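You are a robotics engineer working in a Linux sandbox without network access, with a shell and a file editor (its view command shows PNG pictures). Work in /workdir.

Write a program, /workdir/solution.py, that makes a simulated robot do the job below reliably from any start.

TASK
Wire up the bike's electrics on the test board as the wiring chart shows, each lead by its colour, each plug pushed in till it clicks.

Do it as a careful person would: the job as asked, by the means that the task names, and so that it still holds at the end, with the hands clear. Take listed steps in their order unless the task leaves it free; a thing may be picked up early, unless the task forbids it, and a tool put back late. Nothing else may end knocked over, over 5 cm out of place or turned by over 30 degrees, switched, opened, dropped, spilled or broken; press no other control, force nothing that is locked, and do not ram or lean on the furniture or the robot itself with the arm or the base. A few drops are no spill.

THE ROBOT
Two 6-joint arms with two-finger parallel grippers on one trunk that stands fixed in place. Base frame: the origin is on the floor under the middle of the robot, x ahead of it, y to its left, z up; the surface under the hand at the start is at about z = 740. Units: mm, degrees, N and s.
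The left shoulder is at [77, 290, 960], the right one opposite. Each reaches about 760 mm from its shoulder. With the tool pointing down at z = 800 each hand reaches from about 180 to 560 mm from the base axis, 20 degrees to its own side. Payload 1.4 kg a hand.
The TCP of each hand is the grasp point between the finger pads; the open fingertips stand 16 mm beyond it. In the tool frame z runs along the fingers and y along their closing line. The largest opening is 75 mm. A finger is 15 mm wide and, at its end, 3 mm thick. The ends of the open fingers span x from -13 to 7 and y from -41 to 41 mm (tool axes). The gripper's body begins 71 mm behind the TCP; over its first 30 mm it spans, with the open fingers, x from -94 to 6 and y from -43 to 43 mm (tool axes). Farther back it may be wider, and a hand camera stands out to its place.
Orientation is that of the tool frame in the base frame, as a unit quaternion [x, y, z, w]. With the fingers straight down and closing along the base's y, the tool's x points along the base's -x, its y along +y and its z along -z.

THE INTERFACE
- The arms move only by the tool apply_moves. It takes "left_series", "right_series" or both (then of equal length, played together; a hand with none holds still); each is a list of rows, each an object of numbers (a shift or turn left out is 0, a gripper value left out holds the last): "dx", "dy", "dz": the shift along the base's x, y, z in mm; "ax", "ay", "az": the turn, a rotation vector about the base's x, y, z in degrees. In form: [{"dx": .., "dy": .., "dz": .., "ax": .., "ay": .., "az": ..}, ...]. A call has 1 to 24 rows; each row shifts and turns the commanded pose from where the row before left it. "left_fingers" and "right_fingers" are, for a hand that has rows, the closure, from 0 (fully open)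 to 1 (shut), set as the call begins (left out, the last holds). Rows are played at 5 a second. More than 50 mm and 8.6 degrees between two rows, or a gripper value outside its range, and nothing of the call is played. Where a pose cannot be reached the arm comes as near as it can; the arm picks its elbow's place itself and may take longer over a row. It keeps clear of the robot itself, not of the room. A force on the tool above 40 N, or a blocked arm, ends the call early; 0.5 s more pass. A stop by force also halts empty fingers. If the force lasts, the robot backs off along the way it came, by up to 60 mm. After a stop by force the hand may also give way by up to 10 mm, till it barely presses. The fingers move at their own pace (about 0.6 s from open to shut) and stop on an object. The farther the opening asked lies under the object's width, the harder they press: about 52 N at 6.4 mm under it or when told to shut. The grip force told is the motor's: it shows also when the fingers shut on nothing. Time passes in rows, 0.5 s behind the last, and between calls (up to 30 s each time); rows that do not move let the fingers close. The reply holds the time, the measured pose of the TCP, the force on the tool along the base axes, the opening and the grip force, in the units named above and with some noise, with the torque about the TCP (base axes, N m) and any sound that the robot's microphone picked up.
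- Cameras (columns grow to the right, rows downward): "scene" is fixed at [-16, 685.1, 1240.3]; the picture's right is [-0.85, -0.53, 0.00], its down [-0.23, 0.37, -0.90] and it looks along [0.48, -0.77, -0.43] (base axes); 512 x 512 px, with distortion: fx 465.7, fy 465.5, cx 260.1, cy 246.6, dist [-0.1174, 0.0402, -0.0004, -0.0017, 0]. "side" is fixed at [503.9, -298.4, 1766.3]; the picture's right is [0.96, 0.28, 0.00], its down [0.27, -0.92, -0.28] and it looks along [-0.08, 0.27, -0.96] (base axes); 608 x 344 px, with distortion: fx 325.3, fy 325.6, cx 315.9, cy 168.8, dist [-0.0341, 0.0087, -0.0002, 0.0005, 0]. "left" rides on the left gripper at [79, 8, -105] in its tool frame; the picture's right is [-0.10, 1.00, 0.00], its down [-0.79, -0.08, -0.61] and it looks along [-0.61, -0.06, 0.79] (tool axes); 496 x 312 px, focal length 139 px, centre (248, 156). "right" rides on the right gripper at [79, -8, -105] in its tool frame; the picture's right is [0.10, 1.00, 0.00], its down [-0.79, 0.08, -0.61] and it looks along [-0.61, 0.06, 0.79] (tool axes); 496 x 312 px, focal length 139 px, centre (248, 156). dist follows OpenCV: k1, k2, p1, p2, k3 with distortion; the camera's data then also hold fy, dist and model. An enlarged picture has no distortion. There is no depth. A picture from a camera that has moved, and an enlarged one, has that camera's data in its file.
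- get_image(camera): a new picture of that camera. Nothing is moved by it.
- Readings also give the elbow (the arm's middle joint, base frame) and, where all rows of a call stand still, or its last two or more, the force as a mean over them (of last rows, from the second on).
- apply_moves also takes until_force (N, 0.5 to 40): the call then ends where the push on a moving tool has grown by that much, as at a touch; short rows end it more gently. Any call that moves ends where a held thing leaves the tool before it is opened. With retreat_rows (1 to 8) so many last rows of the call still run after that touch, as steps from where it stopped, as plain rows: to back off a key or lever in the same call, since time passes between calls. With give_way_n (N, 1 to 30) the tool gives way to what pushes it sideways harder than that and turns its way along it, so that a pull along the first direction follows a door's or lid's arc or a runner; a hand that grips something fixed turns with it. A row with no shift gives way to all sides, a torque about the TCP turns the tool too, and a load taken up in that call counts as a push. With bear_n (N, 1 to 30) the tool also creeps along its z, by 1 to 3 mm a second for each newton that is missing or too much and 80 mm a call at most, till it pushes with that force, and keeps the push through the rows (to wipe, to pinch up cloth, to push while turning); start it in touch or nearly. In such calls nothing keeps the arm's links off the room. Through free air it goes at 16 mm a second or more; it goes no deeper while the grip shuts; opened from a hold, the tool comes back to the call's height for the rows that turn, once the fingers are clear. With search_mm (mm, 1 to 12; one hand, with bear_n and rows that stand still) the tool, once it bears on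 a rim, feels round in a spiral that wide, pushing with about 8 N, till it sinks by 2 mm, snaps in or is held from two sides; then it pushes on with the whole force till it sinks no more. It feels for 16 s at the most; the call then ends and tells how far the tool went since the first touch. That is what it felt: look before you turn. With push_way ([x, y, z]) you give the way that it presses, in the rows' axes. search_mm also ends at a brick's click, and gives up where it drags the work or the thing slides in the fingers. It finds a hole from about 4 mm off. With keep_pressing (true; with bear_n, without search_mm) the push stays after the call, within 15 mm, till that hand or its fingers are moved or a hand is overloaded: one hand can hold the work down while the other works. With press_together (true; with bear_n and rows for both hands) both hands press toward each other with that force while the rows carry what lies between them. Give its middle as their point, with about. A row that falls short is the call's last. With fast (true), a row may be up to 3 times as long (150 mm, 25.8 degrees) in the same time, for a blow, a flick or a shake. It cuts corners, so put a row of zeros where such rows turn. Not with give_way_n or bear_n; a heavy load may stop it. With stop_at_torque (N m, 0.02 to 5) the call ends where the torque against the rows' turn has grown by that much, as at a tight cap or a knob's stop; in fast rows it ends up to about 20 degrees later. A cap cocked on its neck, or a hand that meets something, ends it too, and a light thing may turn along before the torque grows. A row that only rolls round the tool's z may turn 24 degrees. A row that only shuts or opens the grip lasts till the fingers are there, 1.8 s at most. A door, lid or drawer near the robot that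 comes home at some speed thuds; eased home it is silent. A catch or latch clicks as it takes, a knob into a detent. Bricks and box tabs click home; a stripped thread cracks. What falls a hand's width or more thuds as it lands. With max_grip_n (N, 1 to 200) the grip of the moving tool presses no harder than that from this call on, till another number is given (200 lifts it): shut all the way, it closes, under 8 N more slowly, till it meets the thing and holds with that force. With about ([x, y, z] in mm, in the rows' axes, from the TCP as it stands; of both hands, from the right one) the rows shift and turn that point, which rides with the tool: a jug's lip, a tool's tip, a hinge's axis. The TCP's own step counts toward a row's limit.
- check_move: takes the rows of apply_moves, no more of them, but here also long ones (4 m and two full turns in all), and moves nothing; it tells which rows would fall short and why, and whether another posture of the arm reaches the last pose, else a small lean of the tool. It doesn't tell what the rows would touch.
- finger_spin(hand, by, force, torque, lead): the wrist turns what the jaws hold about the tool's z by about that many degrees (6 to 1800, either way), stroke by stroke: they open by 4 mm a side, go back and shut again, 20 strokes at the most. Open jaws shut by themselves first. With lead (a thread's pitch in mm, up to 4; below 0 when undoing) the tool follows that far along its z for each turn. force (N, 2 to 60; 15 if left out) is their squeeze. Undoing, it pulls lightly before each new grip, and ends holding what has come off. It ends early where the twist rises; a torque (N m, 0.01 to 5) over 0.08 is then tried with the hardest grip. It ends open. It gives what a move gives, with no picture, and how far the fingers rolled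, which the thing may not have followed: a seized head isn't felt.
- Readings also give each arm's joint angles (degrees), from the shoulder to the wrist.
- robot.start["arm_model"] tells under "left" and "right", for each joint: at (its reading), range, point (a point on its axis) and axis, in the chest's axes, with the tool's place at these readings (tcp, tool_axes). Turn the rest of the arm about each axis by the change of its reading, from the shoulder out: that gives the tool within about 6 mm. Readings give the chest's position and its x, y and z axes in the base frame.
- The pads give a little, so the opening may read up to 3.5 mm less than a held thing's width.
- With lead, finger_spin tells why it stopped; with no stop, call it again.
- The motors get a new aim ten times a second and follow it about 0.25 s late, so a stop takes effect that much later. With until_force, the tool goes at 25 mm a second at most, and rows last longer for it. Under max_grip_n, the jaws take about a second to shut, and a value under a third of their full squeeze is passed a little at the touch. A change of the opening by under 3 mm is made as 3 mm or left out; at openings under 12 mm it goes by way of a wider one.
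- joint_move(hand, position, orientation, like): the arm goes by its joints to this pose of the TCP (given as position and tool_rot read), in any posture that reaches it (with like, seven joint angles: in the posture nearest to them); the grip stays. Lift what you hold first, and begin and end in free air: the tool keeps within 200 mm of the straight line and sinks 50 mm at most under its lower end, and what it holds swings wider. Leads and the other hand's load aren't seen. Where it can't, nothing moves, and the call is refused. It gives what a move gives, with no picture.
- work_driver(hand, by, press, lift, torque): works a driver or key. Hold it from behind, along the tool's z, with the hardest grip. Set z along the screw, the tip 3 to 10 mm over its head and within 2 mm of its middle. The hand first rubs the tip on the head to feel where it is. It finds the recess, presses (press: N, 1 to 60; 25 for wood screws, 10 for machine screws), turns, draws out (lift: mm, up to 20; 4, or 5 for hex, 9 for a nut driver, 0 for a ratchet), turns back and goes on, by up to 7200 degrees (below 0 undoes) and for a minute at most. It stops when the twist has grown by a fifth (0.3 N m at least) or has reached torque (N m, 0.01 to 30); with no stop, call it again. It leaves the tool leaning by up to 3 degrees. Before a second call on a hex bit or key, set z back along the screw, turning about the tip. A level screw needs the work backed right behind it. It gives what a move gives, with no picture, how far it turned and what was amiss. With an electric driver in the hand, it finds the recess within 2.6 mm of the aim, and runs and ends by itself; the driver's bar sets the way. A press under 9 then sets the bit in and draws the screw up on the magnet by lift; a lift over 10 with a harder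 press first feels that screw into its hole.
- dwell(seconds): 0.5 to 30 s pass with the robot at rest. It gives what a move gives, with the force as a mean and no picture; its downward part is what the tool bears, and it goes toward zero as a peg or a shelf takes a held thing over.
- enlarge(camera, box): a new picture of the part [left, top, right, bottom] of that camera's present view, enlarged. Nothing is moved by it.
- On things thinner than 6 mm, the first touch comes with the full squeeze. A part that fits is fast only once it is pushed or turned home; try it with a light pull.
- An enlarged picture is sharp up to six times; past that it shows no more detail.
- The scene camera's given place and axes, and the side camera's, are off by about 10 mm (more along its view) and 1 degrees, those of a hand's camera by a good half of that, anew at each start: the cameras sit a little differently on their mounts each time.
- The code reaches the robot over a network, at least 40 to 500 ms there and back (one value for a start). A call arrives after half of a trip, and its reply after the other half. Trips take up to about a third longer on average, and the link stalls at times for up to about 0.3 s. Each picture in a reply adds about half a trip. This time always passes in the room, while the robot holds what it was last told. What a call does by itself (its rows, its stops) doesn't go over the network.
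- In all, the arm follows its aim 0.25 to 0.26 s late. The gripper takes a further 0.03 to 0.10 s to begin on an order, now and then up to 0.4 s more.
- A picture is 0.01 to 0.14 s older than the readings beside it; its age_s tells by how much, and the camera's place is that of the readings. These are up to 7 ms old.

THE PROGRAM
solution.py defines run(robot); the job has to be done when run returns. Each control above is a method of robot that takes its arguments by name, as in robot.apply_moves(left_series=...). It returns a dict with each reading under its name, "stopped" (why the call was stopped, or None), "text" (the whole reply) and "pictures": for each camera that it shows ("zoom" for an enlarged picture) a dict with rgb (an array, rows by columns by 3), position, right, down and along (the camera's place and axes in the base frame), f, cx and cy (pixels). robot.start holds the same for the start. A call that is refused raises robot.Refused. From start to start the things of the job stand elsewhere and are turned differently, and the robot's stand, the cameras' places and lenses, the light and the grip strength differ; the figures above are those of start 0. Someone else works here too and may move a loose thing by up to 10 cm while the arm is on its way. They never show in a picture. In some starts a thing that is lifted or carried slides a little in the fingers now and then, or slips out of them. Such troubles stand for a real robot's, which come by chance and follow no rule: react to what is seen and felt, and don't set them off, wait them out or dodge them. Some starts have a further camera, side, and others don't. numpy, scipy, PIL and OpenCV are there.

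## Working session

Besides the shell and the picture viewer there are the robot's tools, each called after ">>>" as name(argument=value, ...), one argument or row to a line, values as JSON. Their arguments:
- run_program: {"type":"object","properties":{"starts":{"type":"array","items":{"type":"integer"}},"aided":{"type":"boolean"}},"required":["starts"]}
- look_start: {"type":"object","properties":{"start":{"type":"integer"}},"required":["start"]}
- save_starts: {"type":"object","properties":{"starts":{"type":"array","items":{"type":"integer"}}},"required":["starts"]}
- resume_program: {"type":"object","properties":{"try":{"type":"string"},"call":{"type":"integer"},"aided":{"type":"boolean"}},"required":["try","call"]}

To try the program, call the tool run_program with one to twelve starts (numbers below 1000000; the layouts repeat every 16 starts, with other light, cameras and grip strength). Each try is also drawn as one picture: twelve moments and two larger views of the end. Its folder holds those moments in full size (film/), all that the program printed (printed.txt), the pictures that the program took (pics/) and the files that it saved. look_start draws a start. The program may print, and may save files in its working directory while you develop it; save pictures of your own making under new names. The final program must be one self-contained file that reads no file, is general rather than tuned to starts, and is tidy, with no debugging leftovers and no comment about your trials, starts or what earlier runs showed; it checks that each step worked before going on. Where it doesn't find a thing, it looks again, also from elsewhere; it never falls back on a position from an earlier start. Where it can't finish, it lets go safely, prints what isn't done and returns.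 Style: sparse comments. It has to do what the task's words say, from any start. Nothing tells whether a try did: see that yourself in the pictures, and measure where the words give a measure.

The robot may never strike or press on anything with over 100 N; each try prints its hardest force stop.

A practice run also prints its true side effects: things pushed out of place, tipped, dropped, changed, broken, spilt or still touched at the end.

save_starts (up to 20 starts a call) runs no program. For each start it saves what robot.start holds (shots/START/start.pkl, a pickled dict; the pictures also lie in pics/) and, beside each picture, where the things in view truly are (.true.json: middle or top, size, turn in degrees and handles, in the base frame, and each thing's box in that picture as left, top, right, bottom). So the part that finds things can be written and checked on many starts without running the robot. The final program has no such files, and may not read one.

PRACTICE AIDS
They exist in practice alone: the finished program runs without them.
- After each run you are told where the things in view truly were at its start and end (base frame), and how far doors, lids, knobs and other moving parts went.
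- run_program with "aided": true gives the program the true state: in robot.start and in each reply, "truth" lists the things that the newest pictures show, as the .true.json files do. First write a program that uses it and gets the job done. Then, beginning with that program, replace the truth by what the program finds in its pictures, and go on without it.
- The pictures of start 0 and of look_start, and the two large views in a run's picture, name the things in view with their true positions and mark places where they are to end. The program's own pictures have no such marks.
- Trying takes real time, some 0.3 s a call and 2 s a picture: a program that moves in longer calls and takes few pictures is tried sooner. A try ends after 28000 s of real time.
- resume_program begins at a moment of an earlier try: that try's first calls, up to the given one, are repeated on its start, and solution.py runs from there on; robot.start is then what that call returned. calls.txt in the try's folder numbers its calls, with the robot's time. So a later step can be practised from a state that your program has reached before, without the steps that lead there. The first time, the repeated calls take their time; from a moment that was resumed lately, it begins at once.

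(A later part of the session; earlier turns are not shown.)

```bash
cd /workdir && cat src/40_arm.py src/50_survey.py
```

```text
class Arm:
    """One arm, moved in terms of where its tool truly is."""
    STIFFNESS = np.array([80, 80, 80, 15, 10, 10.])
    THICKNESS = 66.

    def __init__(self, rig, hand):
        self.rig, self.hand, self.side = rig, hand, SIDE[hand]
        self.geometry = Geometry(rig.reading, hand)
        self.chain = self.geometry.chain
        self.aim = self.read

    @property
    def read(self):
        return read_pose(self.rig.reading, self.hand)

    @property
    def q(self):
        return np.radians(self.rig.reading[self.hand + '_joint angles'])[Chain.JOINTS]

    @property
    def tool(self):
        return self.geometry.true_tool(self.read, self.q)

    @property
    def opening(self):
        return self.rig.reading[self.hand + '_grip_width']

    def reaches(self, *targets):
        for target in targets:
            true, miss = self.chain.solve(self.geometry.flange(target))
            q = true - self.geometry.joint_errors(true, self.geometry.errors)
            slack = min((q - self.chain.range[:, 0]).min(), (self.chain.range[:, 1] - q).min())
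            if miss > 1 or slack < .1 or self.chain.joints(true)[0][2:, 1].min() < self.rig.wall + self.THICKNESS:
                return False
            # The hand camera has to stay in front of the robot's stand.
            x, y, z = apply(self.chain.forward(q), self.geometry.mount[:3, 3])
            if x < (203 if abs(y) < 470 and z < 1010 else 165):
                return False
        return True

    def within_reach(self, target):
        """The pose itself, or one nearer to the place in front of the shoulder."""
        inward = ([365, self.chain.point[0, 1], target[2, 3]] - target[:3, 3]) / 16
        return next((near for near in (shifted(target, k * inward) for k in range(17)) if self.reaches(near)), target)

    def aloft(self, load, place):
        """The pose that hangs a load from a place: the higher that is, the more level the fingers."""
        rise = np.clip((place[2] - BENCH - 50) / 410, 0, 1)
        hand = tool([0, 0, 0], heading(place - self.chain.point[0]) * min(3 * rise, 1), load.tilt + (88 - load.tilt) * rise)
        return shifted(hand, place - hand[:3, :3] @ load.hook)

    def look(self, box):
        picture = self.rig.robot.enlarge(camera=self.hand, box=[int(b) for b in box])['pictures']['zoom']
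        return View(picture, self.geometry, self.rig.reading)

    def look_at(self, points, margin):
        """An enlarged picture that holds the points with a margin in millimetres."""
        local = apply(inverse(self.tool @ self.geometry.seat()), np.reshape(points, (-1, 3)))
        depth = np.maximum(local[:, 2:], 20)
        pixels = local[:, :2] / depth * FOCAL + [WIDTH / 2, HEIGHT / 2]
        low, high = (pixels - margin * FOCAL / depth).min(0), (pixels + margin * FOCAL / depth).max(0)
        size = np.array([WIDTH, HEIGHT]) * np.clip(((high - low) / [WIDTH, HEIGHT]).max(), .17, 1)
        corner = np.clip((low + high - size) / 2, 0, [WIDTH, HEIGHT] - size)
        return self.look(np.r_[corner, corner + size].round())

    def move(self, *targets, **options):
        self.rig.play({self: [self.geometry.reading_at(t) for t in targets]}, **options)

    def travel(self, target, **options):
        """Goes there over plugs and cords."""
        ends = [self.tool, target] if distance(self.tool, target) > 30 else []
        self.move(*[shifted(end, UP * (BENCH + 80 - end[2, 3])) for end in ends if end[2, 3] < BENCH + 80], target, **options)
        # A stop leaves the robot with an aim that it doesn't tell; in free air that shows.
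        gap = difference(self.aim, self.read)
        if np.linalg.norm(gap[:3]) > 8 or np.linalg.norm(gap[3:]) > 1.8:
            note('resync', gap=gap)
            self.aim = self.read
            self.move(target, **options)

    def sweep(self, targets):
        """Passes through the poses, gathering and losing speed over one swing of a hanging lead."""
        path = [self.aim] + [self.geometry.reading_at(t) for t in targets]
        gaps = np.array([difference(b, a) for a, b in zip(path, path[1:])])
        ends = np.r_[0, np.cumsum(np.maximum(np.linalg.norm(gaps[:, :3], axis=1) / 46, np.linalg.norm(gaps[:, 3:], axis=1) / 8) + 1e-6)]
        count = int(max(min(1.5 * ends[-1] + 7, 24), ends[-1] + 7.5, 13))
        speed = np.minimum(np.minimum(np.arange(count), np.arange(count)[::-1]) + .5, 6.3)
        places = np.interp(np.cumsum(speed) / speed.sum() * ends[-1], ends, np.arange(len(ends)))
        legs = np.minimum(places.astype(int), len(gaps) - 1)
        self.rig.play({self: [displaced(path[k], gaps[k] * (t - k)) for k, t in zip(legs, places)]}, pace=49, still=0)

    def glide(self, target, **options):
        """A short step from free air that keeps what has been learnt about sag and friction."""
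        self.rig.play({self: [displaced(self.aim, difference(self.geometry.reading_at(target), self.read))]}, **options)

    def settle(self, target, within=1., tries=2):
        for _ in range(tries):
            gap = difference(target, self.tool)
            if np.linalg.norm(gap[:3]) < within and np.linalg.norm(gap[3:]) < 1.5 * within:
                break
            self.glide(target)

    def alight(self, target):
        """Comes down softly on the bench, which may stop the arm."""
        with contextlib.suppress(Trouble):
            self.glide(target, pace=4, still=2)

    def grip(self, opening):
        for _ in range(2):
            if not self.rig.send({self: [np.zeros(6)] * 4}, **{self.hand + '_fingers': 1 - opening / 75}):
                break

    def push(self, start, point, direction, loads, dip=0.):
        """Presses a point of the tool along a direction and a little downward, in spite of the soft wrist. Tells if it clicked.

        A load is a force, a step ahead, and a pitch and a yaw about the point.
        """
        pivot, left, path = apply(start, point), np.cross(UP, direction), []
        for force, ahead, pitch, yaw in loads:
            axes = rot(np.radians(pitch * left + yaw * UP))
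            base = pose(pivot + axes @ (start[:3, 3] - pivot) + ahead * direction, axes @ start[:3, :3])
            q, _ = self.chain.solve(base, self.q)
            points, axes, now = self.chain.joints(q)
            torque = np.cross(axes, apply(now, point) - points) @ (direction - dip * UP) * force / 1000
            path.append(self.chain.forward(q + torque / self.STIFFNESS) @ inverse(now) @ base)
        self.rig.send({self: rows_through([self.aim] + path, 49) + [np.zeros(6)] * (1 + (len(path) < 20))})
        return 'snap' in self.rig.heard and 'pop' not in self.rig.heard


def rows_through(path, pace):
    rows = []
    for start, end in zip(path, path[1:]):
        gap = difference(end, start)
        count = int(max(np.linalg.norm(gap[:3]) / pace, np.linalg.norm(gap[3:]) / 8.3)) + 1
        rows += [gap / count] * count
    return rows


class Rig:
    """The robot's two arms and its latest reading."""

    def __init__(self, robot):
        self.robot, self.reading = robot, robot.start
        self.arms = [Arm(self, hand) for hand in HANDS]
        self.wall, self.heard, self.popped = -np.inf, '', False

    def send(self, steps, **options):
        """Plays rows. Returns why they were cut short, if they were."""
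        self.heard = ''
        for first in range(0, max(len(rows) for rows in steps.values()), 24):
            part = {arm: rows[first:first + 24] for arm, rows in steps.items()}
            series = {arm.hand + '_series': [dict(zip(('dx', 'dy', 'dz', 'ax', 'ay', 'az'), map(float, row))) for row in rows]
                      for arm, rows in part.items()}
            try:
                self.reading = self.robot.apply_moves(**series, **options)
            except self.robot.Refused as refusal:
                raise Trouble(str(refusal))
            self.heard += str(self.reading.get('heard'))
            self.popped |= 'pop' in self.heard
            hitch = self.reading['stopped'] or next((key for key in self.reading if 'out of reach' in key), None)
            for arm, rows in part.items():
                for row in rows:
                    arm.aim = displaced(arm.aim, row)
                if hitch:
                    arm.aim = arm.read
            if hitch:
                return hitch
        return None

    def play(self, paths, pace=40., still=1, opening=None):
        """Leads the arms through the poses, given as readings."""
        steps = {arm: rows_through([arm.aim] + path, pace) for arm, path in paths.items()}
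        total = max(len(rows) for rows in steps.values()) + still
        fingers = {} if opening is None else {arm.hand + '_fingers': 1 - opening / 75 for arm in paths}
        hitch = self.send({arm: rows + [np.zeros(6)] * (total - len(rows)) for arm, rows in steps.items()}, **fingers)
        for arm in paths:
            if np.linalg.norm(difference(arm.aim, arm.read)[:3]) > 40:
                arm.aim, hitch = arm.read, f'the {arm.hand} arm did not follow'
        if hitch:
            raise Trouble(hitch)

    def mirrored(self, x, y, z, tilt):
        self.play({arm: [arm.geometry.reading_at(tool([x, arm.side * y, z], 0, tilt))] for arm in self.arms}, opening=75)


FINGER_BOX = [149, 70, 347, 194]


class Station:
    """The robot at the board: what it knows of both, and the turn-taking of its arms."""

    def __init__(self, robot):
        self.rig = Rig(robot)
        self.arms = self.rig.arms
        self.world = World([arm.geometry for arm in self.arms])
        self.parked = set()

    def park(self, arm):
        if arm not in self.parked:
            end = self.world.sockets()[0 if arm.side > 0 else -1]
            arm.travel(tool([300, arm.side * np.clip(arm.side * end[1] - 20, 340, 400), 1000], 0, 10))
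            self.parked.add(arm)

    def use(self, arm):
        for other in self.arms:
            if other is not arm:
                self.park(other)
        self.parked.discard(arm)

    def find_board(self):
        rows = {}
        for x, y, z, tilt in ((380, 170, 940, 45), (360, 130, 920, 40), (350, 200, 980, 45), (400, 150, 900, 50), (330, 140, 960, 35)):
            self.rig.mirrored(x, y, z, tilt)
            for arm in self.arms:
                if arm not in rows:
                    views = [arm.look([u, 30, u + 198, 154]) for u in (20, 149, 278)]
                    if match_row(views):
                        rows[arm] = views
            if len(rows) == 2:
                break
        else:
            raise Trouble('the row of sockets was not found')
        self.world.views += [view for views in rows.values() for view in views]
        self.world.fit()
        for arm, views in rows.items():
            beside = np.concatenate([self.world.sockets() + side * way(self.world.facing + 90) for side in (-9, 9)])
            arm.geometry.white = np.median(np.concatenate(
                [sample(view.rgb, view.project(beside))[inside(view.project(beside), 5)] for view in views]), 0)

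    def calibrate(self, arm, views):
        """Sights the sockets from several postures; the brightest of these pictures together show the fingertips."""
        self.use(arm)
        for x, y, z, yaw, tilt in ((350, 60, 900, 25, 25), (380, -20, 830, 0, 40), (370, 150, 815, -25, 35), (370, 300, 830, 20, 40)):
            arm.move(tool([x, arm.side * y, z], arm.side * yaw, tilt))
            views.append(arm.look(FINGER_BOX))
            self.world.sight(views[-1])
            self.world.fit()
        for y in (100, 200, 0, None):
            fingers = copy.copy(views[-1])
            fingers.rgb, fingers.holes = np.max([view.rgb for view in views], 0), {}
            fingers.tips = find_tips(fingers)
            if fingers.tips is not None:
                break
            if y is None:
                raise Trouble(f'the {arm.hand} fingertips were not found')
            arm.move(tool([370, arm.side * y, 980], 0, 60))
            views.append(arm.look(FINGER_BOX))
        self.world.views.append(fingers)
        self.world.fit(30, 6)

    def survey(self):
        """Finds the board, calibrates the arms and returns the chart."""
        self.rig.mirrored(370, 170, 1000, 78)
        fingers = [arm.look(FINGER_BOX) for arm in self.arms]
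        charts = [arm.look([124 - 24 * arm.side, 20, 372 - 24 * arm.side, 176]) for arm in self.arms]
        self.find_board()
        for arm, view in zip(self.arms, fingers):
            self.calibrate(arm, [view])
        self.rig.wall = self.world.sockets()[-1, 1] - WALL_GAP
        for view in charts:
            view.update()
        readings = {read_chart(view, self.world) for view in charts} - {None}
        for (x, y, z, tilt), arm in itertools.product(((390, 130, 1030, 80), (360, 200, 1060, 84), (400, 90, 980, 76)), self.arms):
            if len(readings) == 1:
                break
            self.use(arm)
            centre = self.world.frame() @ pose([200, 0, 320], np.eye(3))
            place = np.array([x, arm.side * y, z])
            arm.travel(tool(place, np.clip(heading(centre[:3, 3] - place), -15, 15), tilt))
            readings = {read_chart(arm.look_at(centre[:3, 3], 200), self.world)} - {None}
        if len(readings) != 1:
            raise Trouble('the chart could not be read')
        return readings.pop()
```

```bash
cd /workdir && cat src/60_hand.py
```

```text
TILT, BITE, OPENING, HOVER = 35., -7., 25., 45.
CLEARANCE = 80.
SOCKET_BOX = [168, 85, 328, 186]
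# Points of the fingers' front edges, the gripper's body and its camera (tool frame).
GRIPPER = np.array([[x, side * y, z] for side in (-1, 1) for x, y, z in
                    ((6, 16, 16), (-7, 16, 16), (-25, 20, -2), (-50, 28, -27), (-94, 43, -71), (6, 43, -71), (-94, 45, -110), (95, 25, -110))])
# What hangs from the fingers: the point of the tool that it hangs from, its length down to the pin, and the tool's tilt when low.
Load = collections.namedtuple('Load', 'hook length tilt')


def over(thing, height=0., bite=BITE, tilt=TILT):
    """The tool's pose with its toes beside a plug or cord on the bench."""
    hand = tool([0, 0, 0], heading(thing[:3, 0]), tilt)
    return shifted(hand, np.r_[apply(thing, [bite, 0, 0])[:2], BENCH + height] - hand[:3, :3] @ TOE)


def rocking(peak, first, last, yaw):
    """Loads for a firm push that rocks a plug from one pitch to another, so that it cannot stay cocked."""
    t = np.linspace(0, 1, 13)
    firm, rest = np.c_[np.full(13, peak), first + (last - first) * t, yaw * np.sin(3 * np.pi * t)], [2, 0, 0]
    force, pitch, yaw = np.r_[np.linspace(rest, firm[0], 5)[2:-1], firm, np.linspace(firm[-1], rest, 8)[1:]].T
    return np.c_[force, 1 + .28 * np.maximum(force - 10, 0), pitch, yaw]


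PROBE = [(force, .4 * force + min(force, 2.5), -.12 * force, 0) for force in (1, 2, 4, 6, 8, 10)]
PUSHES = [rocking(24, 1, -4.5, .8), rocking(26, 3, -7, 2.5), rocking(27, -7, 3, -2.5)]
PULL = [(force, back, 0, 0) for force, back in ((4, 2), (8, 4), (12, 6), (16, 9), (20, 12), (20, 15), (15, 18), (10, 21), (5, 24), (0, 27))]
LYING = pose([0, 0, BENCH + BODY[2]], np.eye(3))
HELD = inverse(over(LYING)) @ LYING
WHOLE_LEAD = Load(apply(HELD, TAIL - [7, 0, 0]), CORD + 10, TILT)


class Hands(Station):
    """Takes plugs and cords up, lays them down and plugs them in."""

    def __init__(self, robot):
        super().__init__(robot)
        self.chart, self.filled, self.held = None, set(), None

    def clear(self, hand):
        x, y, z = apply(inverse(self.world.frame()) @ hand, GRIPPER).T
        return not (((x > -12) & (z < 18)) | ((x > -4) & (z < 58)) | ((x > 22) & (z < 200)) | (y < 15 - SOCKETS[-1] / 2 - WALL_GAP)).any()

    def can_take(self, arm, thing, **grasp):
        return self.clear(over(thing, **grasp)) and arm.reaches(over(thing, **grasp), over(thing, HOVER + 25, **grasp))

    def facing(self, hole, gap, held):
        """The tool's pose with the held plug's pin that far in front of a hole."""
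        tip = pose(hole - gap * way(self.world.facing), turn('z', self.world.facing))
        return tip @ pose(-PIN_TIP, np.eye(3)) @ inverse(held)

    def home(self, socket):
        """The pose of a plug that is pushed home."""
        return pose(self.world.sockets()[socket], turn('z', self.world.facing)) @ pose([-BODY[0], 0, 0], np.eye(3))

    def serves(self, arm, socket):
        hole = self.world.sockets()[socket]
        return arm.reaches(self.facing(hole, -35, HELD), shifted(self.facing(hole, 60, HELD), 35 * UP))

    def recognise(self, arm, colour, plug):
        """Looks closely at a plug from above it."""
        view = arm.look_at(plug[:3, 3], 32)
        seen, share = settle_on(view, colour, plug, 7.)
        if share < .7:
            others = [(p.pose, p.score) for p in find_plugs(view, self.world, [colour]) if distance(p.pose, plug) < 40]
            seen, share = max(others + [(seen, share)], key=lambda pair: pair[1])
        note('close', colour=colour, plug=seen, share=share, moved=difference(seen, plug), crowding=crowding(view, colour, seen))
        if share < .45:
            raise Trouble(f'no {colour} plug there')
        return Plug(colour, seen, share, crowding(view, colour, seen))

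    def hover(self, arm, plug):
        for _ in range(3):
            arm.travel(over(plug.pose, HOVER), opening=OPENING, still=2)
            before, plug = plug, self.recognise(arm, plug.colour, plug.pose)
            change = difference(plug.pose, before.pose)
            if not self.can_take(arm, plug.pose):
                break
            if np.linalg.norm(change[:2]) < 15 and abs(change[5]) < 15:
                return plug
        raise Trouble(f'the {plug.colour} plug lies otherwise than expected')

    def touch_down(self, arm, plug):
        """Sets the toes on the bench beside a plug. Returns its pose and whether it lies well for a grip."""
        colour, guess = plug.colour, plug.pose
        arm.move(over(guess, 18), pace=15)
        for _ in range(3):
            arm.settle(over(guess, 18), 1.5)
            arm.alight(over(guess, -4.5))
            toe = apply(arm.tool, TOE)[2]
            view = arm.look_at(apply(arm.tool, HELD[:3, 3]), 22)
            seen, share = fit_plug([view], colour, guess, lying(toe, 3.), 5.)
            if share < .7:
                fits = [fit_plug([view], colour, guess @ nudge([0, 0, lift, roll, dip, 0]), lying(toe, 8.), 5.)
                        for lift, roll, dip in ((2, 0, 10), (4, 0, 20), (2, 30, 0), (2, -30, 0))]
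                seen, share = max(fits + [(seen, share + .05)], key=lambda fit: fit[1])
            if share < .5 and plug.score > .7:
                seen, share = shifted(guess, UP * min(toe - BENCH, 1)), .5
            pitch, rise = np.degrees(seen[2, 0]) + .8, seen[2, 3] - BODY[2] - .5 - toe
            flat = -3 < pitch < 6 and abs(rise) < 2 and share > .6 and abs(seen[2, 1]) < .25
            if flat:
                seen, share = fit_plug([view], colour, seen, lying(toe, .15), 3.)
            off = (over(seen)[:3, 3] - arm.tool[:3, 3]) @ guess[:3, :3]
            note('touch', colour=colour, toe=toe - BENCH, pitch=pitch, rise=rise, share=share, off=off, plug=seen)
            if share < .4 or toe > BENCH + 6.5 or rise < -5.5:
                break
            if flat and abs(toe - BENCH) < 3.2:
                self.world.touches.append((arm.geometry, arm.read, arm.q))
            if -3.3 < off[0] < 3 and abs(off[1]) < 4.5:
                return seen, -16 < pitch < 8 and -4.5 < rise < 5.5
            guess = seen
            self.rig.play({arm: [shifted(arm.aim, 23 * UP)]}, pace=12)
        raise Trouble(f'the fingers did not get down beside the {colour} plug')

    def close_on(self, arm, plug):
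        arm.grip(0)
        note('shut', opening=arm.opening)
        if not 10.5 < arm.opening < 13.6:
            raise Trouble('the fingers did not close on the plug alone')
        held = inverse(arm.tool) @ plug
        self.held = pose(held[:3, 3] * [1, 0, 1], turn('y', np.degrees(np.arctan2(-held[2, 0], held[0, 0]))))

    def pick(self, arm, plug, tolerance):
        """Takes a plug. Tells whether that hold will do for plugging in."""
        plug = self.hover(arm, plug)
        if plug.crowding > tolerance:
            raise Trouble(f'something lies on or beside the {plug.colour} plug')
        seen, firm = self.touch_down(arm, plug)
        height = arm.tool[2, 3]
        self.close_on(arm, seen)
        firm &= arm.tool[2, 3] < height + 3
        arm.move(shifted(arm.tool, 30 * UP - 10 * seen[:3, 0]), pace=15, still=0)
        self.still_holds(arm)
        return firm

    def pinch(self, arm, colour, cord, tilt):
        """Takes a cord where it lies on the bench."""
        arm.travel(over(cord, HOVER, 0, tilt), opening=OPENING - 3, still=2)
        view = arm.look_at(cord[:3, 3], 32)
        across = np.arange(-14, 14.1, .5)
        line = showing(view, colour, cord, patch((-4, 0, 4), across, 0)).reshape(3, -1).mean(0)
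        line = ndimage.uniform_filter1d(line, 7) * (1 - (across / 30) ** 2)
        note('cord', colour=colour, cord=cord, best=line.max(), shift=across[line.argmax()])
        if line.max() < .4:
            raise Trouble(f'no {colour} cord there')
        cord = cord @ pose([0, across[line.argmax()], 0], np.eye(3))
        arm.move(over(cord, 16, 0, tilt), pace=15)
        arm.settle(over(cord, 16, 0, tilt), 1.5)
        arm.alight(over(cord, -5, 0, tilt))
        arm.grip(0)
        note('shut', opening=arm.opening)
        if arm.opening > 5:
            raise Trouble(f'the fingers did not close on the {colour} cord alone')
        arm.move(shifted(arm.tool, 25 * UP), pace=12, still=0)

    def still_holds(self, arm):
        if not 10.5 < arm.opening < 13.6:
            self.held = None
            raise Trouble('the plug slipped from the fingers')

    def let_go(self, arm):
        back = -unit(arm.tool[:3, 2] * [1, 1, 0] + 1e-6)
        self.held = None
        arm.grip(max(OPENING, arm.opening + 8))
        arm.move(shifted(arm.tool, 20 * UP + 4 * back), shifted(arm.tool, 50 * UP + 10 * back), pace=15, still=0)

    def lay_down(self, arm, spot):
        arm.travel(shifted(over(spot, 35), -25 * spot[:3, 0]), pace=25, still=0)
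        arm.move(over(spot, 14), pace=12)
        arm.alight(over(spot, 1))
        self.let_go(arm)

    def landing(self, arm, load, spot):
        """The way that lays a hanging plug on a spot, pin toward the board, and its cord behind it; None if there is none."""
        foot, back = apply(spot, PIN_TIP + [8, 0, -BODY[2]]), -way(self.world.facing)

        def stations(*steps):
            return [arm.aloft(load, foot + far * back + (load.length + high) * UP) for far, high in steps]

        descent = stations((-12, CLEARANCE), (0, 0))
        if arm.reaches(*descent):
            for far in (170, 150, 130, 115, 100):
                run = max(far - 10, 120)
                drag = stations((.55 * far, -.45 * run), (far, -run))
                if arm.reaches(*drag[::-1]):
                    return descent + drag
        return None

    def hoist(self, arm, load, foot, spot):
        """Lifts a load clear of all other cords, straight above its foot, and lands it on a spot."""
        start, path = apply(arm.tool, load.hook), self.landing(arm, load, spot)
        if path is None:
            raise Trouble('the place for the lead is out of reach')
        top = np.array([np.clip(foot[0], 340, self.world.board[0] - 60), foot[1], BENCH + load.length + CLEARANCE])
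        arm.sweep([arm.within_reach(arm.aloft(load, start + k * (top - start))) for k in (.3, .55, .8, 1)])
        note('hoisted', opening=arm.opening, hook=apply(arm.tool, load.hook), hand=arm.hand)
        if self.held is not None:
            self.still_holds(arm)
        arm.sweep(path[:1])
        note('hanging', opening=arm.opening, hook=apply(arm.tool, load.hook), hand=arm.hand)
        arm.sweep(path[1:])
        note('landed', opening=arm.opening, spot=spot, hand=arm.hand)
        if self.held is not None:
            self.still_holds(arm)

    def sight(self, arm, socket):
        """Brings the held plug before a socket and returns where that is."""
        hole = self.world.sockets()[socket]
        arm.travel(shifted(self.facing(hole, 60, self.held), 25 * UP), pace=25, still=0)
        arm.move(self.facing(hole, 30, self.held), pace=15)
        self.still_holds(arm)
        arm.settle(self.facing(hole, 28, self.held), tries=1)
        view = arm.look(SOCKET_BOX)
        self.world.sight(view, 6, self.filled)
        self.world.fit()
        note('sight', socket=socket, holes=list(view.holes), shift=self.world.locate(view, socket) - hole, held=self.held)
        return self.world.locate(view, socket)

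    def drive(self, arm, hole, pushes):
        """Pushes a plug that has entered its socket, bearing down the more the hand rides up. Tells if it clicked."""
        pin, ahead, start = apply(self.held, PIN_TIP), way(self.world.facing), arm.read
        first = now = apply(arm.tool, pin) - hole
        for loads in pushes:
            clicked = arm.push(start, pin, ahead, loads, DIP(now[2], loads))
            now = apply(arm.tool, pin) - hole
            note('push', now=now, clicked=clicked, stopped=self.rig.reading['stopped'])
            if clicked:
                return True
            if max(first @ ahead, now @ ahead + 1) < 4:
                break
        return False

    def plug_in(self, arm, socket):
        """Feels the held plug into a socket and pushes it home. Tells if it clicked."""
        hole, held = self.sight(arm, socket), self.held
        pin, ahead = apply(held, PIN_TIP), way(self.world.facing)
        hits = 0
        for number, (left, up) in enumerate(((0, 0), (0, 2), (0, -2), (2, 0), (-2, 0), (0, 4))):
            aim = hole + left * way(self.world.facing + 90) + up * UP
            arm.move(self.facing(aim, 12, held), pace=10)
            arm.settle(self.facing(aim, 11, held))
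            for gap in (7.5, 4.5, 1.5, -1.5):
                arm.glide(self.facing(aim, gap, held))
            clicked = arm.push(arm.aim, pin, ahead, PROBE, DIP(0, PROBE))
            depth = (apply(arm.tool, pin) - hole) @ ahead
            note('probe', now=apply(arm.tool, pin) - hole)
            if not clicked and depth > (2.3 if number == 0 else .5):
                clicked, hits = self.drive(arm, aim, PUSHES), hits + 1
            note('try', socket=socket, aim=(left, up), clicked=clicked)
            if clicked:
                self.filled.add(socket)
                self.let_go(arm)
                return True
            self.still_holds(arm)
            if depth < -3 or hits == 2:
                break
        arm.move(self.facing(hole, 25, held), pace=10)
        return False

    def seated_plug(self, view, socket):
        """The plug in a socket and how well it fits; if the hole shows instead, the socket is taken for empty."""
        hole, home = self.world.sockets()[socket], self.home(socket)
        spots = find_holes(view, HOLE_RADIUS * view.scale(hole) * np.array([.7, .85, 1]))
        if len(spots) and np.linalg.norm(spots - view.project(hole), axis=1).min() < 4 * view.scale(hole):
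            note('empty', socket=socket)
            self.filled.discard(socket)
            return None, 0.
        return fit_plug([view], self.chart[socket], home, seated_in(home), 4.)

    def take_seated(self, arm, socket):
        """Grips a plug in its socket."""
        def beside(plug, back):
            return plug @ inverse(HELD) @ pose([0, 0, -back], np.eye(3))

        self.use(arm)
        plug = self.home(socket)
        arm.travel(beside(plug, 60), opening=OPENING + 3, still=0)
        arm.move(beside(plug, 28), pace=15)
        seen, share = self.seated_plug(arm.look_at(plug[:3, 3], 26), socket)
        note('seated', socket=socket, share=share, off=None if seen is None else difference(seen, plug))
        if seen is None:
            raise Trouble(f'the {self.chart[socket]} plug has come out')
        if share > .5:
            plug = shifted(plug, seen[:3, 3] - plug[:3, 3])
        arm.glide(beside(plug, 0), pace=7)
        arm.settle(beside(plug, 0))
        self.close_on(arm, plug)

    def press_home(self, arm, socket):
        self.take_seated(arm, socket)
        self.drive(arm, self.world.sockets()[socket], PUSHES[:1])
        self.let_go(arm)

    def unplug(self, arm, socket):
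        self.take_seated(arm, socket)
        pin, ahead, popped = apply(self.held, PIN_TIP), way(self.world.facing), self.rig.popped
        arm.push(arm.read, pin, -ahead, PULL)
        note('pulled', now=apply(arm.tool, pin) - self.world.sockets()[socket], heard=self.rig.heard, opening=arm.opening)
        if (apply(arm.tool, pin) - self.world.sockets()[socket]) @ ahead > -4 or not 10.5 < arm.opening < 13.6:
            self.rig.popped = True
            self.let_go(arm)
            raise Trouble(f'the {self.chart[socket]} plug did not come out')
        self.rig.popped = popped
        self.filled.discard(socket)


def DIP(drift, loads):
    return .06 if loads is PROBE or loads is PUSHES[0] else np.clip(.03 + .035 * drift, -.1, .22)
```

```bash
cd /workdir && cat src/70_job.py dev/log.py
```

```text
BENCH_BOX = [100, 0, 396, 186]
LANE = 95.
MOVES = 60
GROUPS = [range(0, 4), range(3, 8), range(6, 11), range(9, 14)]


class Bench(Hands):
    """Keeps track of the loose plugs, the cords and the free room."""

    def __init__(self, robot):
        super().__init__(robot)
        self.loose, self.looked = [], None
        self.map = {name: np.zeros(MAP_POINTS.shape[:2], np.float32) for name in COLOURS + ['mat']}

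    def sockets_of(self, colour):
        return [i for i, name in enumerate(self.chart) if name == colour]

    def open_sockets(self, colour):
        return [i for i in self.sockets_of(colour) if i not in self.filled]

    def open_colours(self):
        return [colour for colour in COLOURS if self.open_sockets(colour)]

    def plugs_of(self, colour, sure=.4):
        plugs = sorted([p for p in self.loose if p.colour == colour and p.score > sure], key=lambda p: -p.score)
        return plugs[:len(self.open_sockets(colour))]

    def side_arm(self, y):
        working = [arm for arm in self.arms if arm not in self.parked]
        return working[0] if len(working) == 1 and working[0].side * y > -70 else self.arms[int(y < 0)]

    def scan(self, y, back=150., height=190., arm=None):
        """Looks down on the bench and renews what is known of that part."""
        ends = self.world.sockets()[[-1, 0], 1]
        y = np.clip(y, ends[0] + 50, ends[1] + 20)
        arm = arm or self.side_arm(y)
        self.use(arm)
        arm.travel(arm.within_reach(tool([self.world.board[0] - back, y, BENCH + height], 0, 5)), opening=75)
        view, board = arm.look(BENCH_BOX), inverse(self.world.frame())
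        maps, seen = bench_map(view, self.world, 2.)
        seen &= np.abs(MAP_POINTS[..., 1] - apply(board, view.camera[:3, 3])[1]) < 260
        for name, layer in maps.items():
            self.map[name][seen] = layer[seen]
        covered = cv2.erode(seen.astype(np.uint8), disc(14))

        def in_view(plug):
            return on_map(covered, apply(board, plug.pose[:3, 3])) > 0

        found = find_plugs(view, self.world, self.open_colours())
        kept = [plug for plug in self.loose if not in_view(plug)]
        self.loose = kept + [plug for plug in found if in_view(plug) or all(distance(plug.pose, old.pose) > 25 for old in kept)]
        self.looked = view.camera[1, 3]
        note('scan', found=[(p.colour, p.pose, p.score, p.crowding) for p in found])

    def search(self, colour):
        """The loose plugs of a lead, freshly seen; looks from more and more places till they are found."""
        known = [plug.pose[1, 3] for plug in self.plugs_of(colour, .3)] or self.world.sockets()[self.sockets_of(colour), 1]
        near = np.mean(known)
        looks = [(near, 150, 190), (near + 60, 220, 170), (near - 60, 100, 160)]
        looks += [(y, back, 190) for back in (130, 240) for y in self.world.sockets()[[1, 5, 8, 12], 1]]
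        for number, look in enumerate(looks):
            self.scan(*look)
            plugs = self.plugs_of(colour, .6 if number < 2 else .4)
            if len(plugs) == len(self.open_sockets(colour)) or (plugs and number):
                break
        return plugs

    def trail(self, colour, plug):
        """The cord behind a plug, in the board's frame."""
        tail = inverse(self.world.frame()) @ plug @ pose(TAIL, turn('z', 180))
        return [tail] + follow_cord(self.map[colour], tail[:3, 3], heading(tail[:3, 0]))

    def bend(self, plug):
        """The side to which a lead curves from this plug on, 1 for the left. It lies flat again only if that is kept."""
        turning = wrap(np.diff([heading(step[:3, 0]) for step in self.trail(plug.colour, plug.pose)])).sum()
        for other in self.plugs_of(plug.colour):
            turning -= 70 * np.sign(np.cross(plug.pose[:3, 0] + other.pose[:3, 0], other.pose[:3, 3] - plug.pose[:3, 3])[2])
        return 1 if turning < 0 else -1

    def free_spot(self, colour, y, suits, partner=None, side=0, angles=(0,)):
        """The best bare place near y for a plug of a lifted lead, on one side of the lane where its partner is."""
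        frame = self.world.frame()
        bare = (cv2.GaussianBlur(self.map['mat'], (0, 0), .8) > .5) | (cv2.dilate(self.map[colour], disc(4)) > .5)
        room = ndimage.minimum_filter1d(cv2.distanceTransform(bare.astype(np.uint8), cv2.DIST_L2, 3), 45, axis=0, origin=10)[::12, ::4]
        depth, places = -MAP_POINTS[::12, ::4, 0], apply(frame, MAP_POINTS[::12, ::4] + BODY[2] * UP)
        cost = np.abs(places[..., 1] - y) + .8 * np.abs(depth - LANE) + 9 * np.maximum(36 - room, 0) + 20 * np.maximum(20 - room, 0)
        cost += 1e4 * ((depth < 78) | (places[..., 0] < 365))
        if partner is not None:
            apart = side * (places[..., 1] - partner)
            cost += 12 * np.clip(60 - apart, 0, 120) + 1e4 * (np.abs(apart) > 220)
        for angle in angles:
            left = cost.copy()
            for _ in range(60):
                i, j = np.unravel_index(left.argmin(), left.shape)
                spot = pose(places[i, j], turn('z', self.world.facing + angle))
                if left[i, j] < 1e4 and suits(spot):
                    note('spot', cost=left[i, j], spot=spot)
                    return spot
                left[max(i - 1, 0):i + 2, max(j - 3, 0):j + 4] = np.inf
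        return None

    def check(self):
        """Looks along the board for plugs that have come out. Returns the sockets whose plugs stand out beyond their neighbours."""
        self.rig.popped, proud = False, set()
        for group in GROUPS[::self.side_arm(0).side]:
            sockets, y = sorted(self.filled.intersection(group)), self.world.sockets()[group, 1].mean()
            if not sockets:
                continue
            arm, depths = self.side_arm(y), {}
            self.use(arm)
            arm.travel(arm.within_reach(tool([self.world.board[0] - 66, y, BENCH + 150], 0, 28)), opening=75, still=3)
            for socket in sockets:
                plug, share = self.seated_plug(arm.look_at(self.home(socket)[:3, 3], 28), socket)
                note('depth', socket=socket, share=share, off=None if plug is None else difference(plug, self.home(socket)))
                if plug is not None:
                    depths[socket] = apply(inverse(self.home(socket)), plug[:3, 3])[0]
            if len(depths) > 2:
                proud |= {socket for socket, depth in depths.items() if depth < np.median(list(depths.values())) - 1.1}
        return proud


class Wiring(Bench):
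    """Decides which plug goes where next, and keeps at it till the board matches the chart."""

    def __init__(self, robot):
        super().__init__(robot)
        self.served, self.current, self.missed = {}, None, []
        self.setbacks, self.restarts, self.pressed = (collections.Counter() for _ in range(3))

    def burial(self, first, later):
        """How much a lead, once plugged in, will be in the way of another that is still loose."""
        a, b = self.world.sockets()[self.sockets_of(first)]
        depth = 35 + .43 * np.sqrt(CORD ** 2 - (a - b) @ (a - b))
        t = np.linspace(-1, 1, 161)[:, None]
        cord = (a + b) / 2 + t * (a - b) / 2 - depth * np.sqrt(1 - np.abs(t) ** 1.5) * way(self.world.facing)
        near = [np.exp(-(np.linalg.norm((cord - p.pose[:3, 3])[:, :2], axis=1).min() / 35) ** 2) for p in self.plugs_of(later)]
        trails = [step[:2, 3] for p in self.plugs_of(later) for step in self.trail(later, p.pose)]
        gaps = np.linalg.norm(apply(inverse(self.world.frame()), cord)[:, None, :2] - np.reshape(trails, (-1, 2)), axis=-1)
        return sum(near) + 2 * min(near, default=0) + np.exp(-(gaps.min(initial=99) / 20) ** 2)

    def next_colour(self):
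        """A lead that was begun goes first and a troublesome one waits; else the order that buries the least."""
        def rank(colour):
            return (self.setbacks[colour] + 2 * self.restarts[colour]) // 6, colour != self.current, len(self.open_sockets(colour))

        colours = sorted(self.open_colours(), key=rank)
        if rank(colours[0])[1:] != (True, 2):
            return colours[0]
        burial = {pair: self.burial(*pair) for pair in itertools.permutations(colours, 2)}
        orders = (order for order in itertools.permutations(colours) if rank(order[0]) == rank(colours[0]))
        return min(orders, key=lambda order: sum(burial[pair] for pair in itertools.combinations(order, 2)))[0]

    def lands(self, arm, load, spot, takers):
        return any(self.can_take(taker, spot) for taker in takers) and self.landing(arm, load, spot) is not None

    def plan(self, arm, colour, side):
        """For a lead that is lifted whole: the socket for the held plug, None if the other arm must go on, and the spot for the other."""
        ys = self.world.sockets()[:, 1]
        first, second = self.sockets_of(colour)[::-side]
        if arm in self.served[first]:
            lane, y, takers = ys[first], ys[first] + np.clip(ys[second] - ys[first], -95, 95), self.served[second]
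        else:
            first, lane, y, takers = None, None, 40. * side - 60. * arm.side, [other for other in self.arms if other is not arm]
        if abs(y - self.looked) > 130:
            self.scan(y, arm=arm)
        spot = self.free_spot(colour, y, lambda spot: self.lands(arm, WHOLE_LEAD, spot, takers), lane, side)
        note('plan', colour=colour, hand=arm.hand, socket=first, spot=spot, side=side)
        if spot is None:
            raise Trouble(f'there is no room for the {colour} lead')
        return first, spot

    def put_down(self, arm, colour, side=0):
        """Lays the held plug on a bare place near by, if so wished on one side of its partner."""
        ahead, y = way(self.world.facing), arm.tool[1, 3]
        gap = (self.world.frame()[:3, 3] - apply(arm.tool @ self.held, PIN_TIP)) @ ahead
        if gap < 15:
            arm.move(shifted(arm.tool, (gap - 25) * ahead), pace=8)
        lanes = [self.world.sockets()[i, 1] for i in self.sockets_of(colour) if i in self.filled]
        partner = next(iter(lanes + [plug.pose[1, 3] for plug in self.plugs_of(colour)]), None)
        if partner is not None:
            side = side or np.sign(y - partner)
            y = partner + side * np.clip(side * (y - partner), 85, 130)
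        spot = self.free_spot(colour, y, lambda spot: self.can_take(arm, spot), partner, side, (0, -35 * arm.side))
        note('put', colour=colour, spot=spot)
        if spot is None:
            raise Trouble(f'there is no room to lay the {colour} plug down')
        self.lay_down(arm, spot)
        self.loose.append(Plug(colour, spot, .5))

    def cord_grips(self, colour, plugs):
        """Places where the cord can be pinched, best first, each with the length of the lead's longer part."""
        frame, grips = self.world.frame(), []
        clearest = MAP_POINTS.reshape(-1, 3)[(cv2.blur(self.map[colour], (3, 3)) * cv2.blur(self.map['mat'], (41, 41))).argmax()]
        starts = [plug.pose for plug in plugs] or [frame @ pose(clearest, turn('z', angle)) @ pose(-TAIL, np.eye(3)) for angle in range(0, 360, 90)]
        cords = np.max([self.map[name] for name in COLOURS], 0)
        beside = patch(np.arange(-12, 13, 2), np.r_[-16:-5:2, 6:17:2], 0)
        for start in starts:
            for k, cord in enumerate(self.trail(colour, start)[4:-1], 4):
                length = 25 + max(6 * k, CORD - 6 * k)
                clutter = on_map(cords, apply(cord, beside)).mean() + .3 * (1 - on_map(self.map['mat'], apply(cord, beside)).mean())
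                if on_map(self.map[colour], cord[:3, 3]) > .3 and (frame @ cord)[0, 3] > 265:
                    grips.append((8 * clutter - length / 100, frame @ cord, length))
        return [grip[1:] for grip in sorted(grips, key=lambda grip: grip[0]) if self.untried(grip[1], 1)]

    def untried(self, place, allowed):
        return sum(distance(place, old) < 12 for old in self.missed) < allowed

    def tug(self, colour, plugs):
        """Lifts a lead by its cord when neither plug can be gripped, and lands one of them in the open."""
        for cord, length in self.cord_grips(colour, plugs)[:60:2]:
            arms = sorted(self.arms, key=lambda arm: -arm.side * cord[1, 3])
            senses = sorted([cord, cord @ nudge([0, 0, 0, 0, 0, 180])], key=lambda sense: -sense[0, 0])
            holds = (hold for hold in itertools.product(arms, senses, (20., 35.)) if self.can_take(*hold[:2], bite=0, tilt=hold[2]))
            arm, cord, tilt = next(holds, (None,) * 3)
            load = Load(TOE, length, 20.)
            spot = arm and self.free_spot(colour, cord[1, 3], lambda spot: self.lands(arm, load, spot, self.arms))
            if spot is not None:
                note('tug', colour=colour, hand=arm.hand, cord=cord, length=length, tilt=tilt, spot=spot)
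                self.use(arm)
                self.missed.append(cord)
                self.pinch(arm, colour, cord, tilt)
                self.loose = [other for other in self.loose if other.colour != colour] + [Plug(colour, spot, .5)]
                self.hoist(arm, load, cord[:3, 3], spot)
                side = np.sign(arm.chain.point[0, 1] - spot[1, 3])
                arm.travel(arm.within_reach(tool([spot[0, 3] - 40, spot[1, 3] + 110 * side, BENCH + 50], 0, 20)), pace=25)
                self.let_go(arm)
                return
        self.missed = []
        raise Trouble(f'the {colour} lead cannot be got at')

    def choose(self, colour, plugs):
        """The plug that is best taken, the arm for it and the side of the lead's other end; None if no plug can be taken."""
        sockets, options = self.open_sockets(colour), []
        for plug, arm in itertools.product(plugs, self.arms if len(sockets) == 2 else self.served[sockets[0]]):
            if plug.crowding < 2.5 + self.setbacks[colour] / 2 and self.untried(plug.pose, 2) and self.can_take(arm, plug.pose):
                side = self.bend(plug)
                cost = plug.crowding - plug.score - plug.pose[0, 0] - arm.side * plug.pose[1, 3] / 300 + 2 * (not self.untried(plug.pose, 1))
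                if len(sockets) == 2:
                    cost += 2 * (arm not in self.served[sockets[side > 0]]) + .25 * side * arm.side
                options.append((cost, plug, arm, side))
        return min(options, key=lambda option: option[0])[1:] if options else None

    def advance(self, colour):
        """One move toward having this lead plugged in."""
        plugs, sockets = self.search(colour), self.open_sockets(colour)
        choice, firm = self.choose(colour, plugs), True
        if len(sockets) == 2 and (choice is None or FORCE_TUG(self, colour)):
            return self.tug(colour, plugs)
        if len(sockets) == 1 and (choice is None or self.setbacks[colour] >= 3 or FORCE_TUG(self, colour)):
            # The loose end is out of reach of the fingers: the lead is begun anew.
            seated, = set(self.sockets_of(colour)) - set(sockets)
            arm, plug = self.served[seated][0], Plug(colour, self.home(seated), 1.)
            side = np.sign(seated - sockets[0]) * (-1) ** self.restarts[colour]
            self.restarts[colour] += 1
            self.setbacks[colour] = 0
            socket, spot = self.plan(arm, colour, side)
            note('unplug', colour=colour, hand=arm.hand, socket=seated)
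            self.unplug(arm, seated)
        else:
            plug, arm, side = choice
            self.use(arm)
            socket, spot = self.plan(arm, colour, side) if len(sockets) == 2 else (sockets[0], None)
            note('take', colour=colour, hand=arm.hand, plug=plug.pose, socket=socket)
            self.missed.append(plug.pose)
            firm = self.pick(arm, plug, 1.2 + self.setbacks[colour])
            self.missed.pop()
        self.loose = [other for other in self.loose if other.colour != colour]
        if spot is not None:
            foot = next((other for other in plugs if other is not plug), plug)
            self.loose.append(Plug(colour, spot, .5))
            self.hoist(arm, WHOLE_LEAD, apply(foot.pose, PIN_TIP / 2), spot)
        if socket is None or not firm:
            self.put_down(arm, colour, -side * (spot is not None))
        if socket is not None:
            if not firm or not self.plug_in(arm, socket):
                raise Trouble(f'the {colour} plug did not go in')
            self.setbacks[colour] = 0

    def recover(self, colour):
        """Lays down what is held and frees the hands."""
        for arm in self.arms:
            if arm not in self.parked:
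                with contextlib.suppress(Trouble):
                    if self.held is not None and self.open_sockets(colour):
                        self.still_holds(arm)
                        self.put_down(arm, colour)
                with contextlib.suppress(Trouble):
                    if arm.tool[2, 3] < BENCH + 65:
                        self.let_go(arm)
                    elif arm.opening < 20:
                        arm.grip(OPENING)
        self.held = None

    def prepare(self):
        self.chart = self.survey()
        for socket, hole in enumerate(self.world.sockets()):
            arms = sorted(self.arms, key=lambda arm: -arm.side * hole[1])
            self.served[socket] = [arm for arm in arms if self.serves(arm, socket)] or arms[:1]
        for y in self.world.sockets()[[11, 7, 2], 1]:
            self.scan(y)

    def work(self):
        self.prepare()
        for _ in range(MOVES):
            try:
                if self.rig.popped or not self.open_colours():
                    proud = [socket for socket in self.check() if self.pressed[socket] < 2]
                    if not self.open_colours():
                        if not proud:
                            break
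                        for socket in sorted(proud):
                            self.current = self.chart[socket]
                            self.pressed[socket] += 1
                            note('press', socket=socket)
                            self.press_home(self.served[socket][0], socket)
                        continue
                self.current = self.next_colour()
                self.advance(self.current)
            except Trouble as trouble:
                note('trouble', colour=self.current, text=str(trouble))
                self.setbacks[self.current] += 1
                self.recover(self.current)


def run(robot):
    job = Wiring(robot)
    try:
        job.work()
    except Trouble as trouble:
        print('Stopped:', trouble)
    for arm in job.arms:
        with contextlib.suppress(Trouble):
            if job.chart is not None:
                job.park(arm)
    if job.chart is None:
        print('Not done: no lead is plugged in.')
    elif job.open_colours():
        print('Not done:', ', '.join(job.open_colours()))
    else:
        print('All leads are plugged in.')


import pickle as _pickle, traceback as _traceback, time as _time
LOG = []
CAP = globals().get('CAP', 850)
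HOOK = globals().get('HOOK', lambda kind, data: None)
FORCE_TUG = globals().get('FORCE_TUG', lambda job, colour: False)
class _End(BaseException): pass
def note(kind, **data):
    LOG.append(('note', kind, data))
    HOOK(kind, data)
class Logged:
    def __init__(self, robot):
        self.robot, self.start, self.Refused = robot, robot.start, robot.Refused
        self.n = 0
        LOG.append(('start', {}, self.strip(robot.start)))
    def strip(self, r):
        r = dict(r)
        r['pictures'] = {k: {a: b for a, b in p.items() if a != 'rgb'} for k, p in r.get('pictures', {}).items()}
        r['cpu'] = _time.process_time()
        return r
    def __getattr__(self, name):
        def call(**kw):
            if self.n >= CAP: raise _End()
            try:
                r = getattr(self.robot, name)(**kw)
            except self.Refused as e:
                LOG.append((name, kw, {'refused': str(e)}))
                raise
            self.n += 1
            LOG.append((name, kw, self.strip(r)))
            return r
        return call
_run = run
def run(robot):
    global ROBOT
    ROBOT = Logged(robot)
    try:
        _run(ROBOT)
    except _End:
        print('capped')
    except Exception:
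        print(_traceback.format_exc()[-900:])
    finally:
        _pickle.dump(LOG, open('log.pkl', 'wb'))
```

```bash
cd /workdir; ls runs | tail -20; cat t66.py; cat brief.py
```

```text
032_start19
032_start20
032_start21
032_start22
032_start23
032_start24
032_start25
033_start0
033_start1
033_start2
033_start3
033_start4
033_start6
034_start0
034_start1
034_start2
034_start3
034_start4
034_start5
035_start2
import pickle,glob,sys
from lib import *
rows=[]
for pre in sys.argv[1:]:
  for d in sorted(glob.glob(f'runs/{pre}_start*')):
    L=pickle.load(open(d+'/log.pkl','rb')); n=0; st=L[0][2]; ch={h:Chain(st,h) for h in HANDS}; prev=None
    for e in L[1:]:
        if e[0]=='note':
            if e[1]=='landed': rows.append((d[5:],n,e[2]['hand'],last[e[2]['hand']+'_joint angles'],'leant' in last['text'],ch[e[2]['hand']].joints(np.radians(last[e[2]['hand']+'_joint angles'])[Chain.JOINTS])[0],last[e[2]['hand']+'_position']))
            continue
        n+=1
        if 'left_position' in e[2]: last=e[2]
        if 'leant' in e[2].get('text',''): print(d,n,[l for l in e[2]['text'].split('\n') if 'leant' in l])
rows.sort(key=lambda r:-r[3][3])
for r in rows[:12]+[r for r in rows if r[4]]: print(r[0],r[1],r[2][0],np.round(r[3])[Chain.JOINTS],r[4],'wrist',r[5][3].round(),r[5][4].round(),'tcp',np.round(r[6]))
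"""python3 brief.py RUNPREFIX [starts]: one line of events per try"""
import sys,pickle,glob,numpy as np
def P(p): return '(%.0f,%.0f,%.0f)'%(p[0,3],p[1,3],np.degrees(np.arctan2(p[1,0],p[0,0])))
ds=sorted(glob.glob(f'runs/{sys.argv[1]}_start*'),key=lambda d:int(d.split('start')[1]))
for d in ds:
    if len(sys.argv)>2 and d.split('start')[1] not in sys.argv[2:]: continue
    L=pickle.load(open(d+'/log.pkl','rb')); n=k=pushes=0; o=[]
    for e in L[1:]:
        if e[0]!='note':
            n+=1; r=e[2]; k+=len(r.get('pictures',{})); last=r
            if r.get('stopped'): o.append('STOP')
            h=str(r.get('heard') or '')
            for w in('pop','thud'):
                if w in h: o.append(w.upper())
            if 'leant' in r.get('text',''): o.append('LEANT')
            continue
        t,x=e[1:]
        if t=='take': o.append(f"| {n}p{k-1} {x['colour'][0]}{x['hand'][0].upper()}{x['socket']}")
        if t=='tug': o.append(f"| {n}p{k-1} TUG{x['colour'][0]}{x['length']}")
        if t=='probe': pushes=0; pr=x['now'][0]
        if t=='push': pushes+=1
        if t=='try': o.append(('ok' if x['clicked'] else 'x')+str(pushes)+('' if x['clicked'] else '(%.0f)'%pr))
        if t=='unplug': o.append(f"| {n}p{k-1} UNPLUG{x['socket']}")
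        if t=='press': o.append(f"| {n}p{k-1} PRESS{x['socket']}")
        if t=='put': o.append('put')
        if t=='empty': o.append(f"EMPTY{x['socket']}")
        if t=='trouble': o.append(f"[{n} {x['text'][:46].replace('the ','')}]")
    print(d.split('start')[1],f"n={n} t={last.get('t',0):.0f} cpu={last.get('cpu',0):.0f}",' '.join(o)); print()
```

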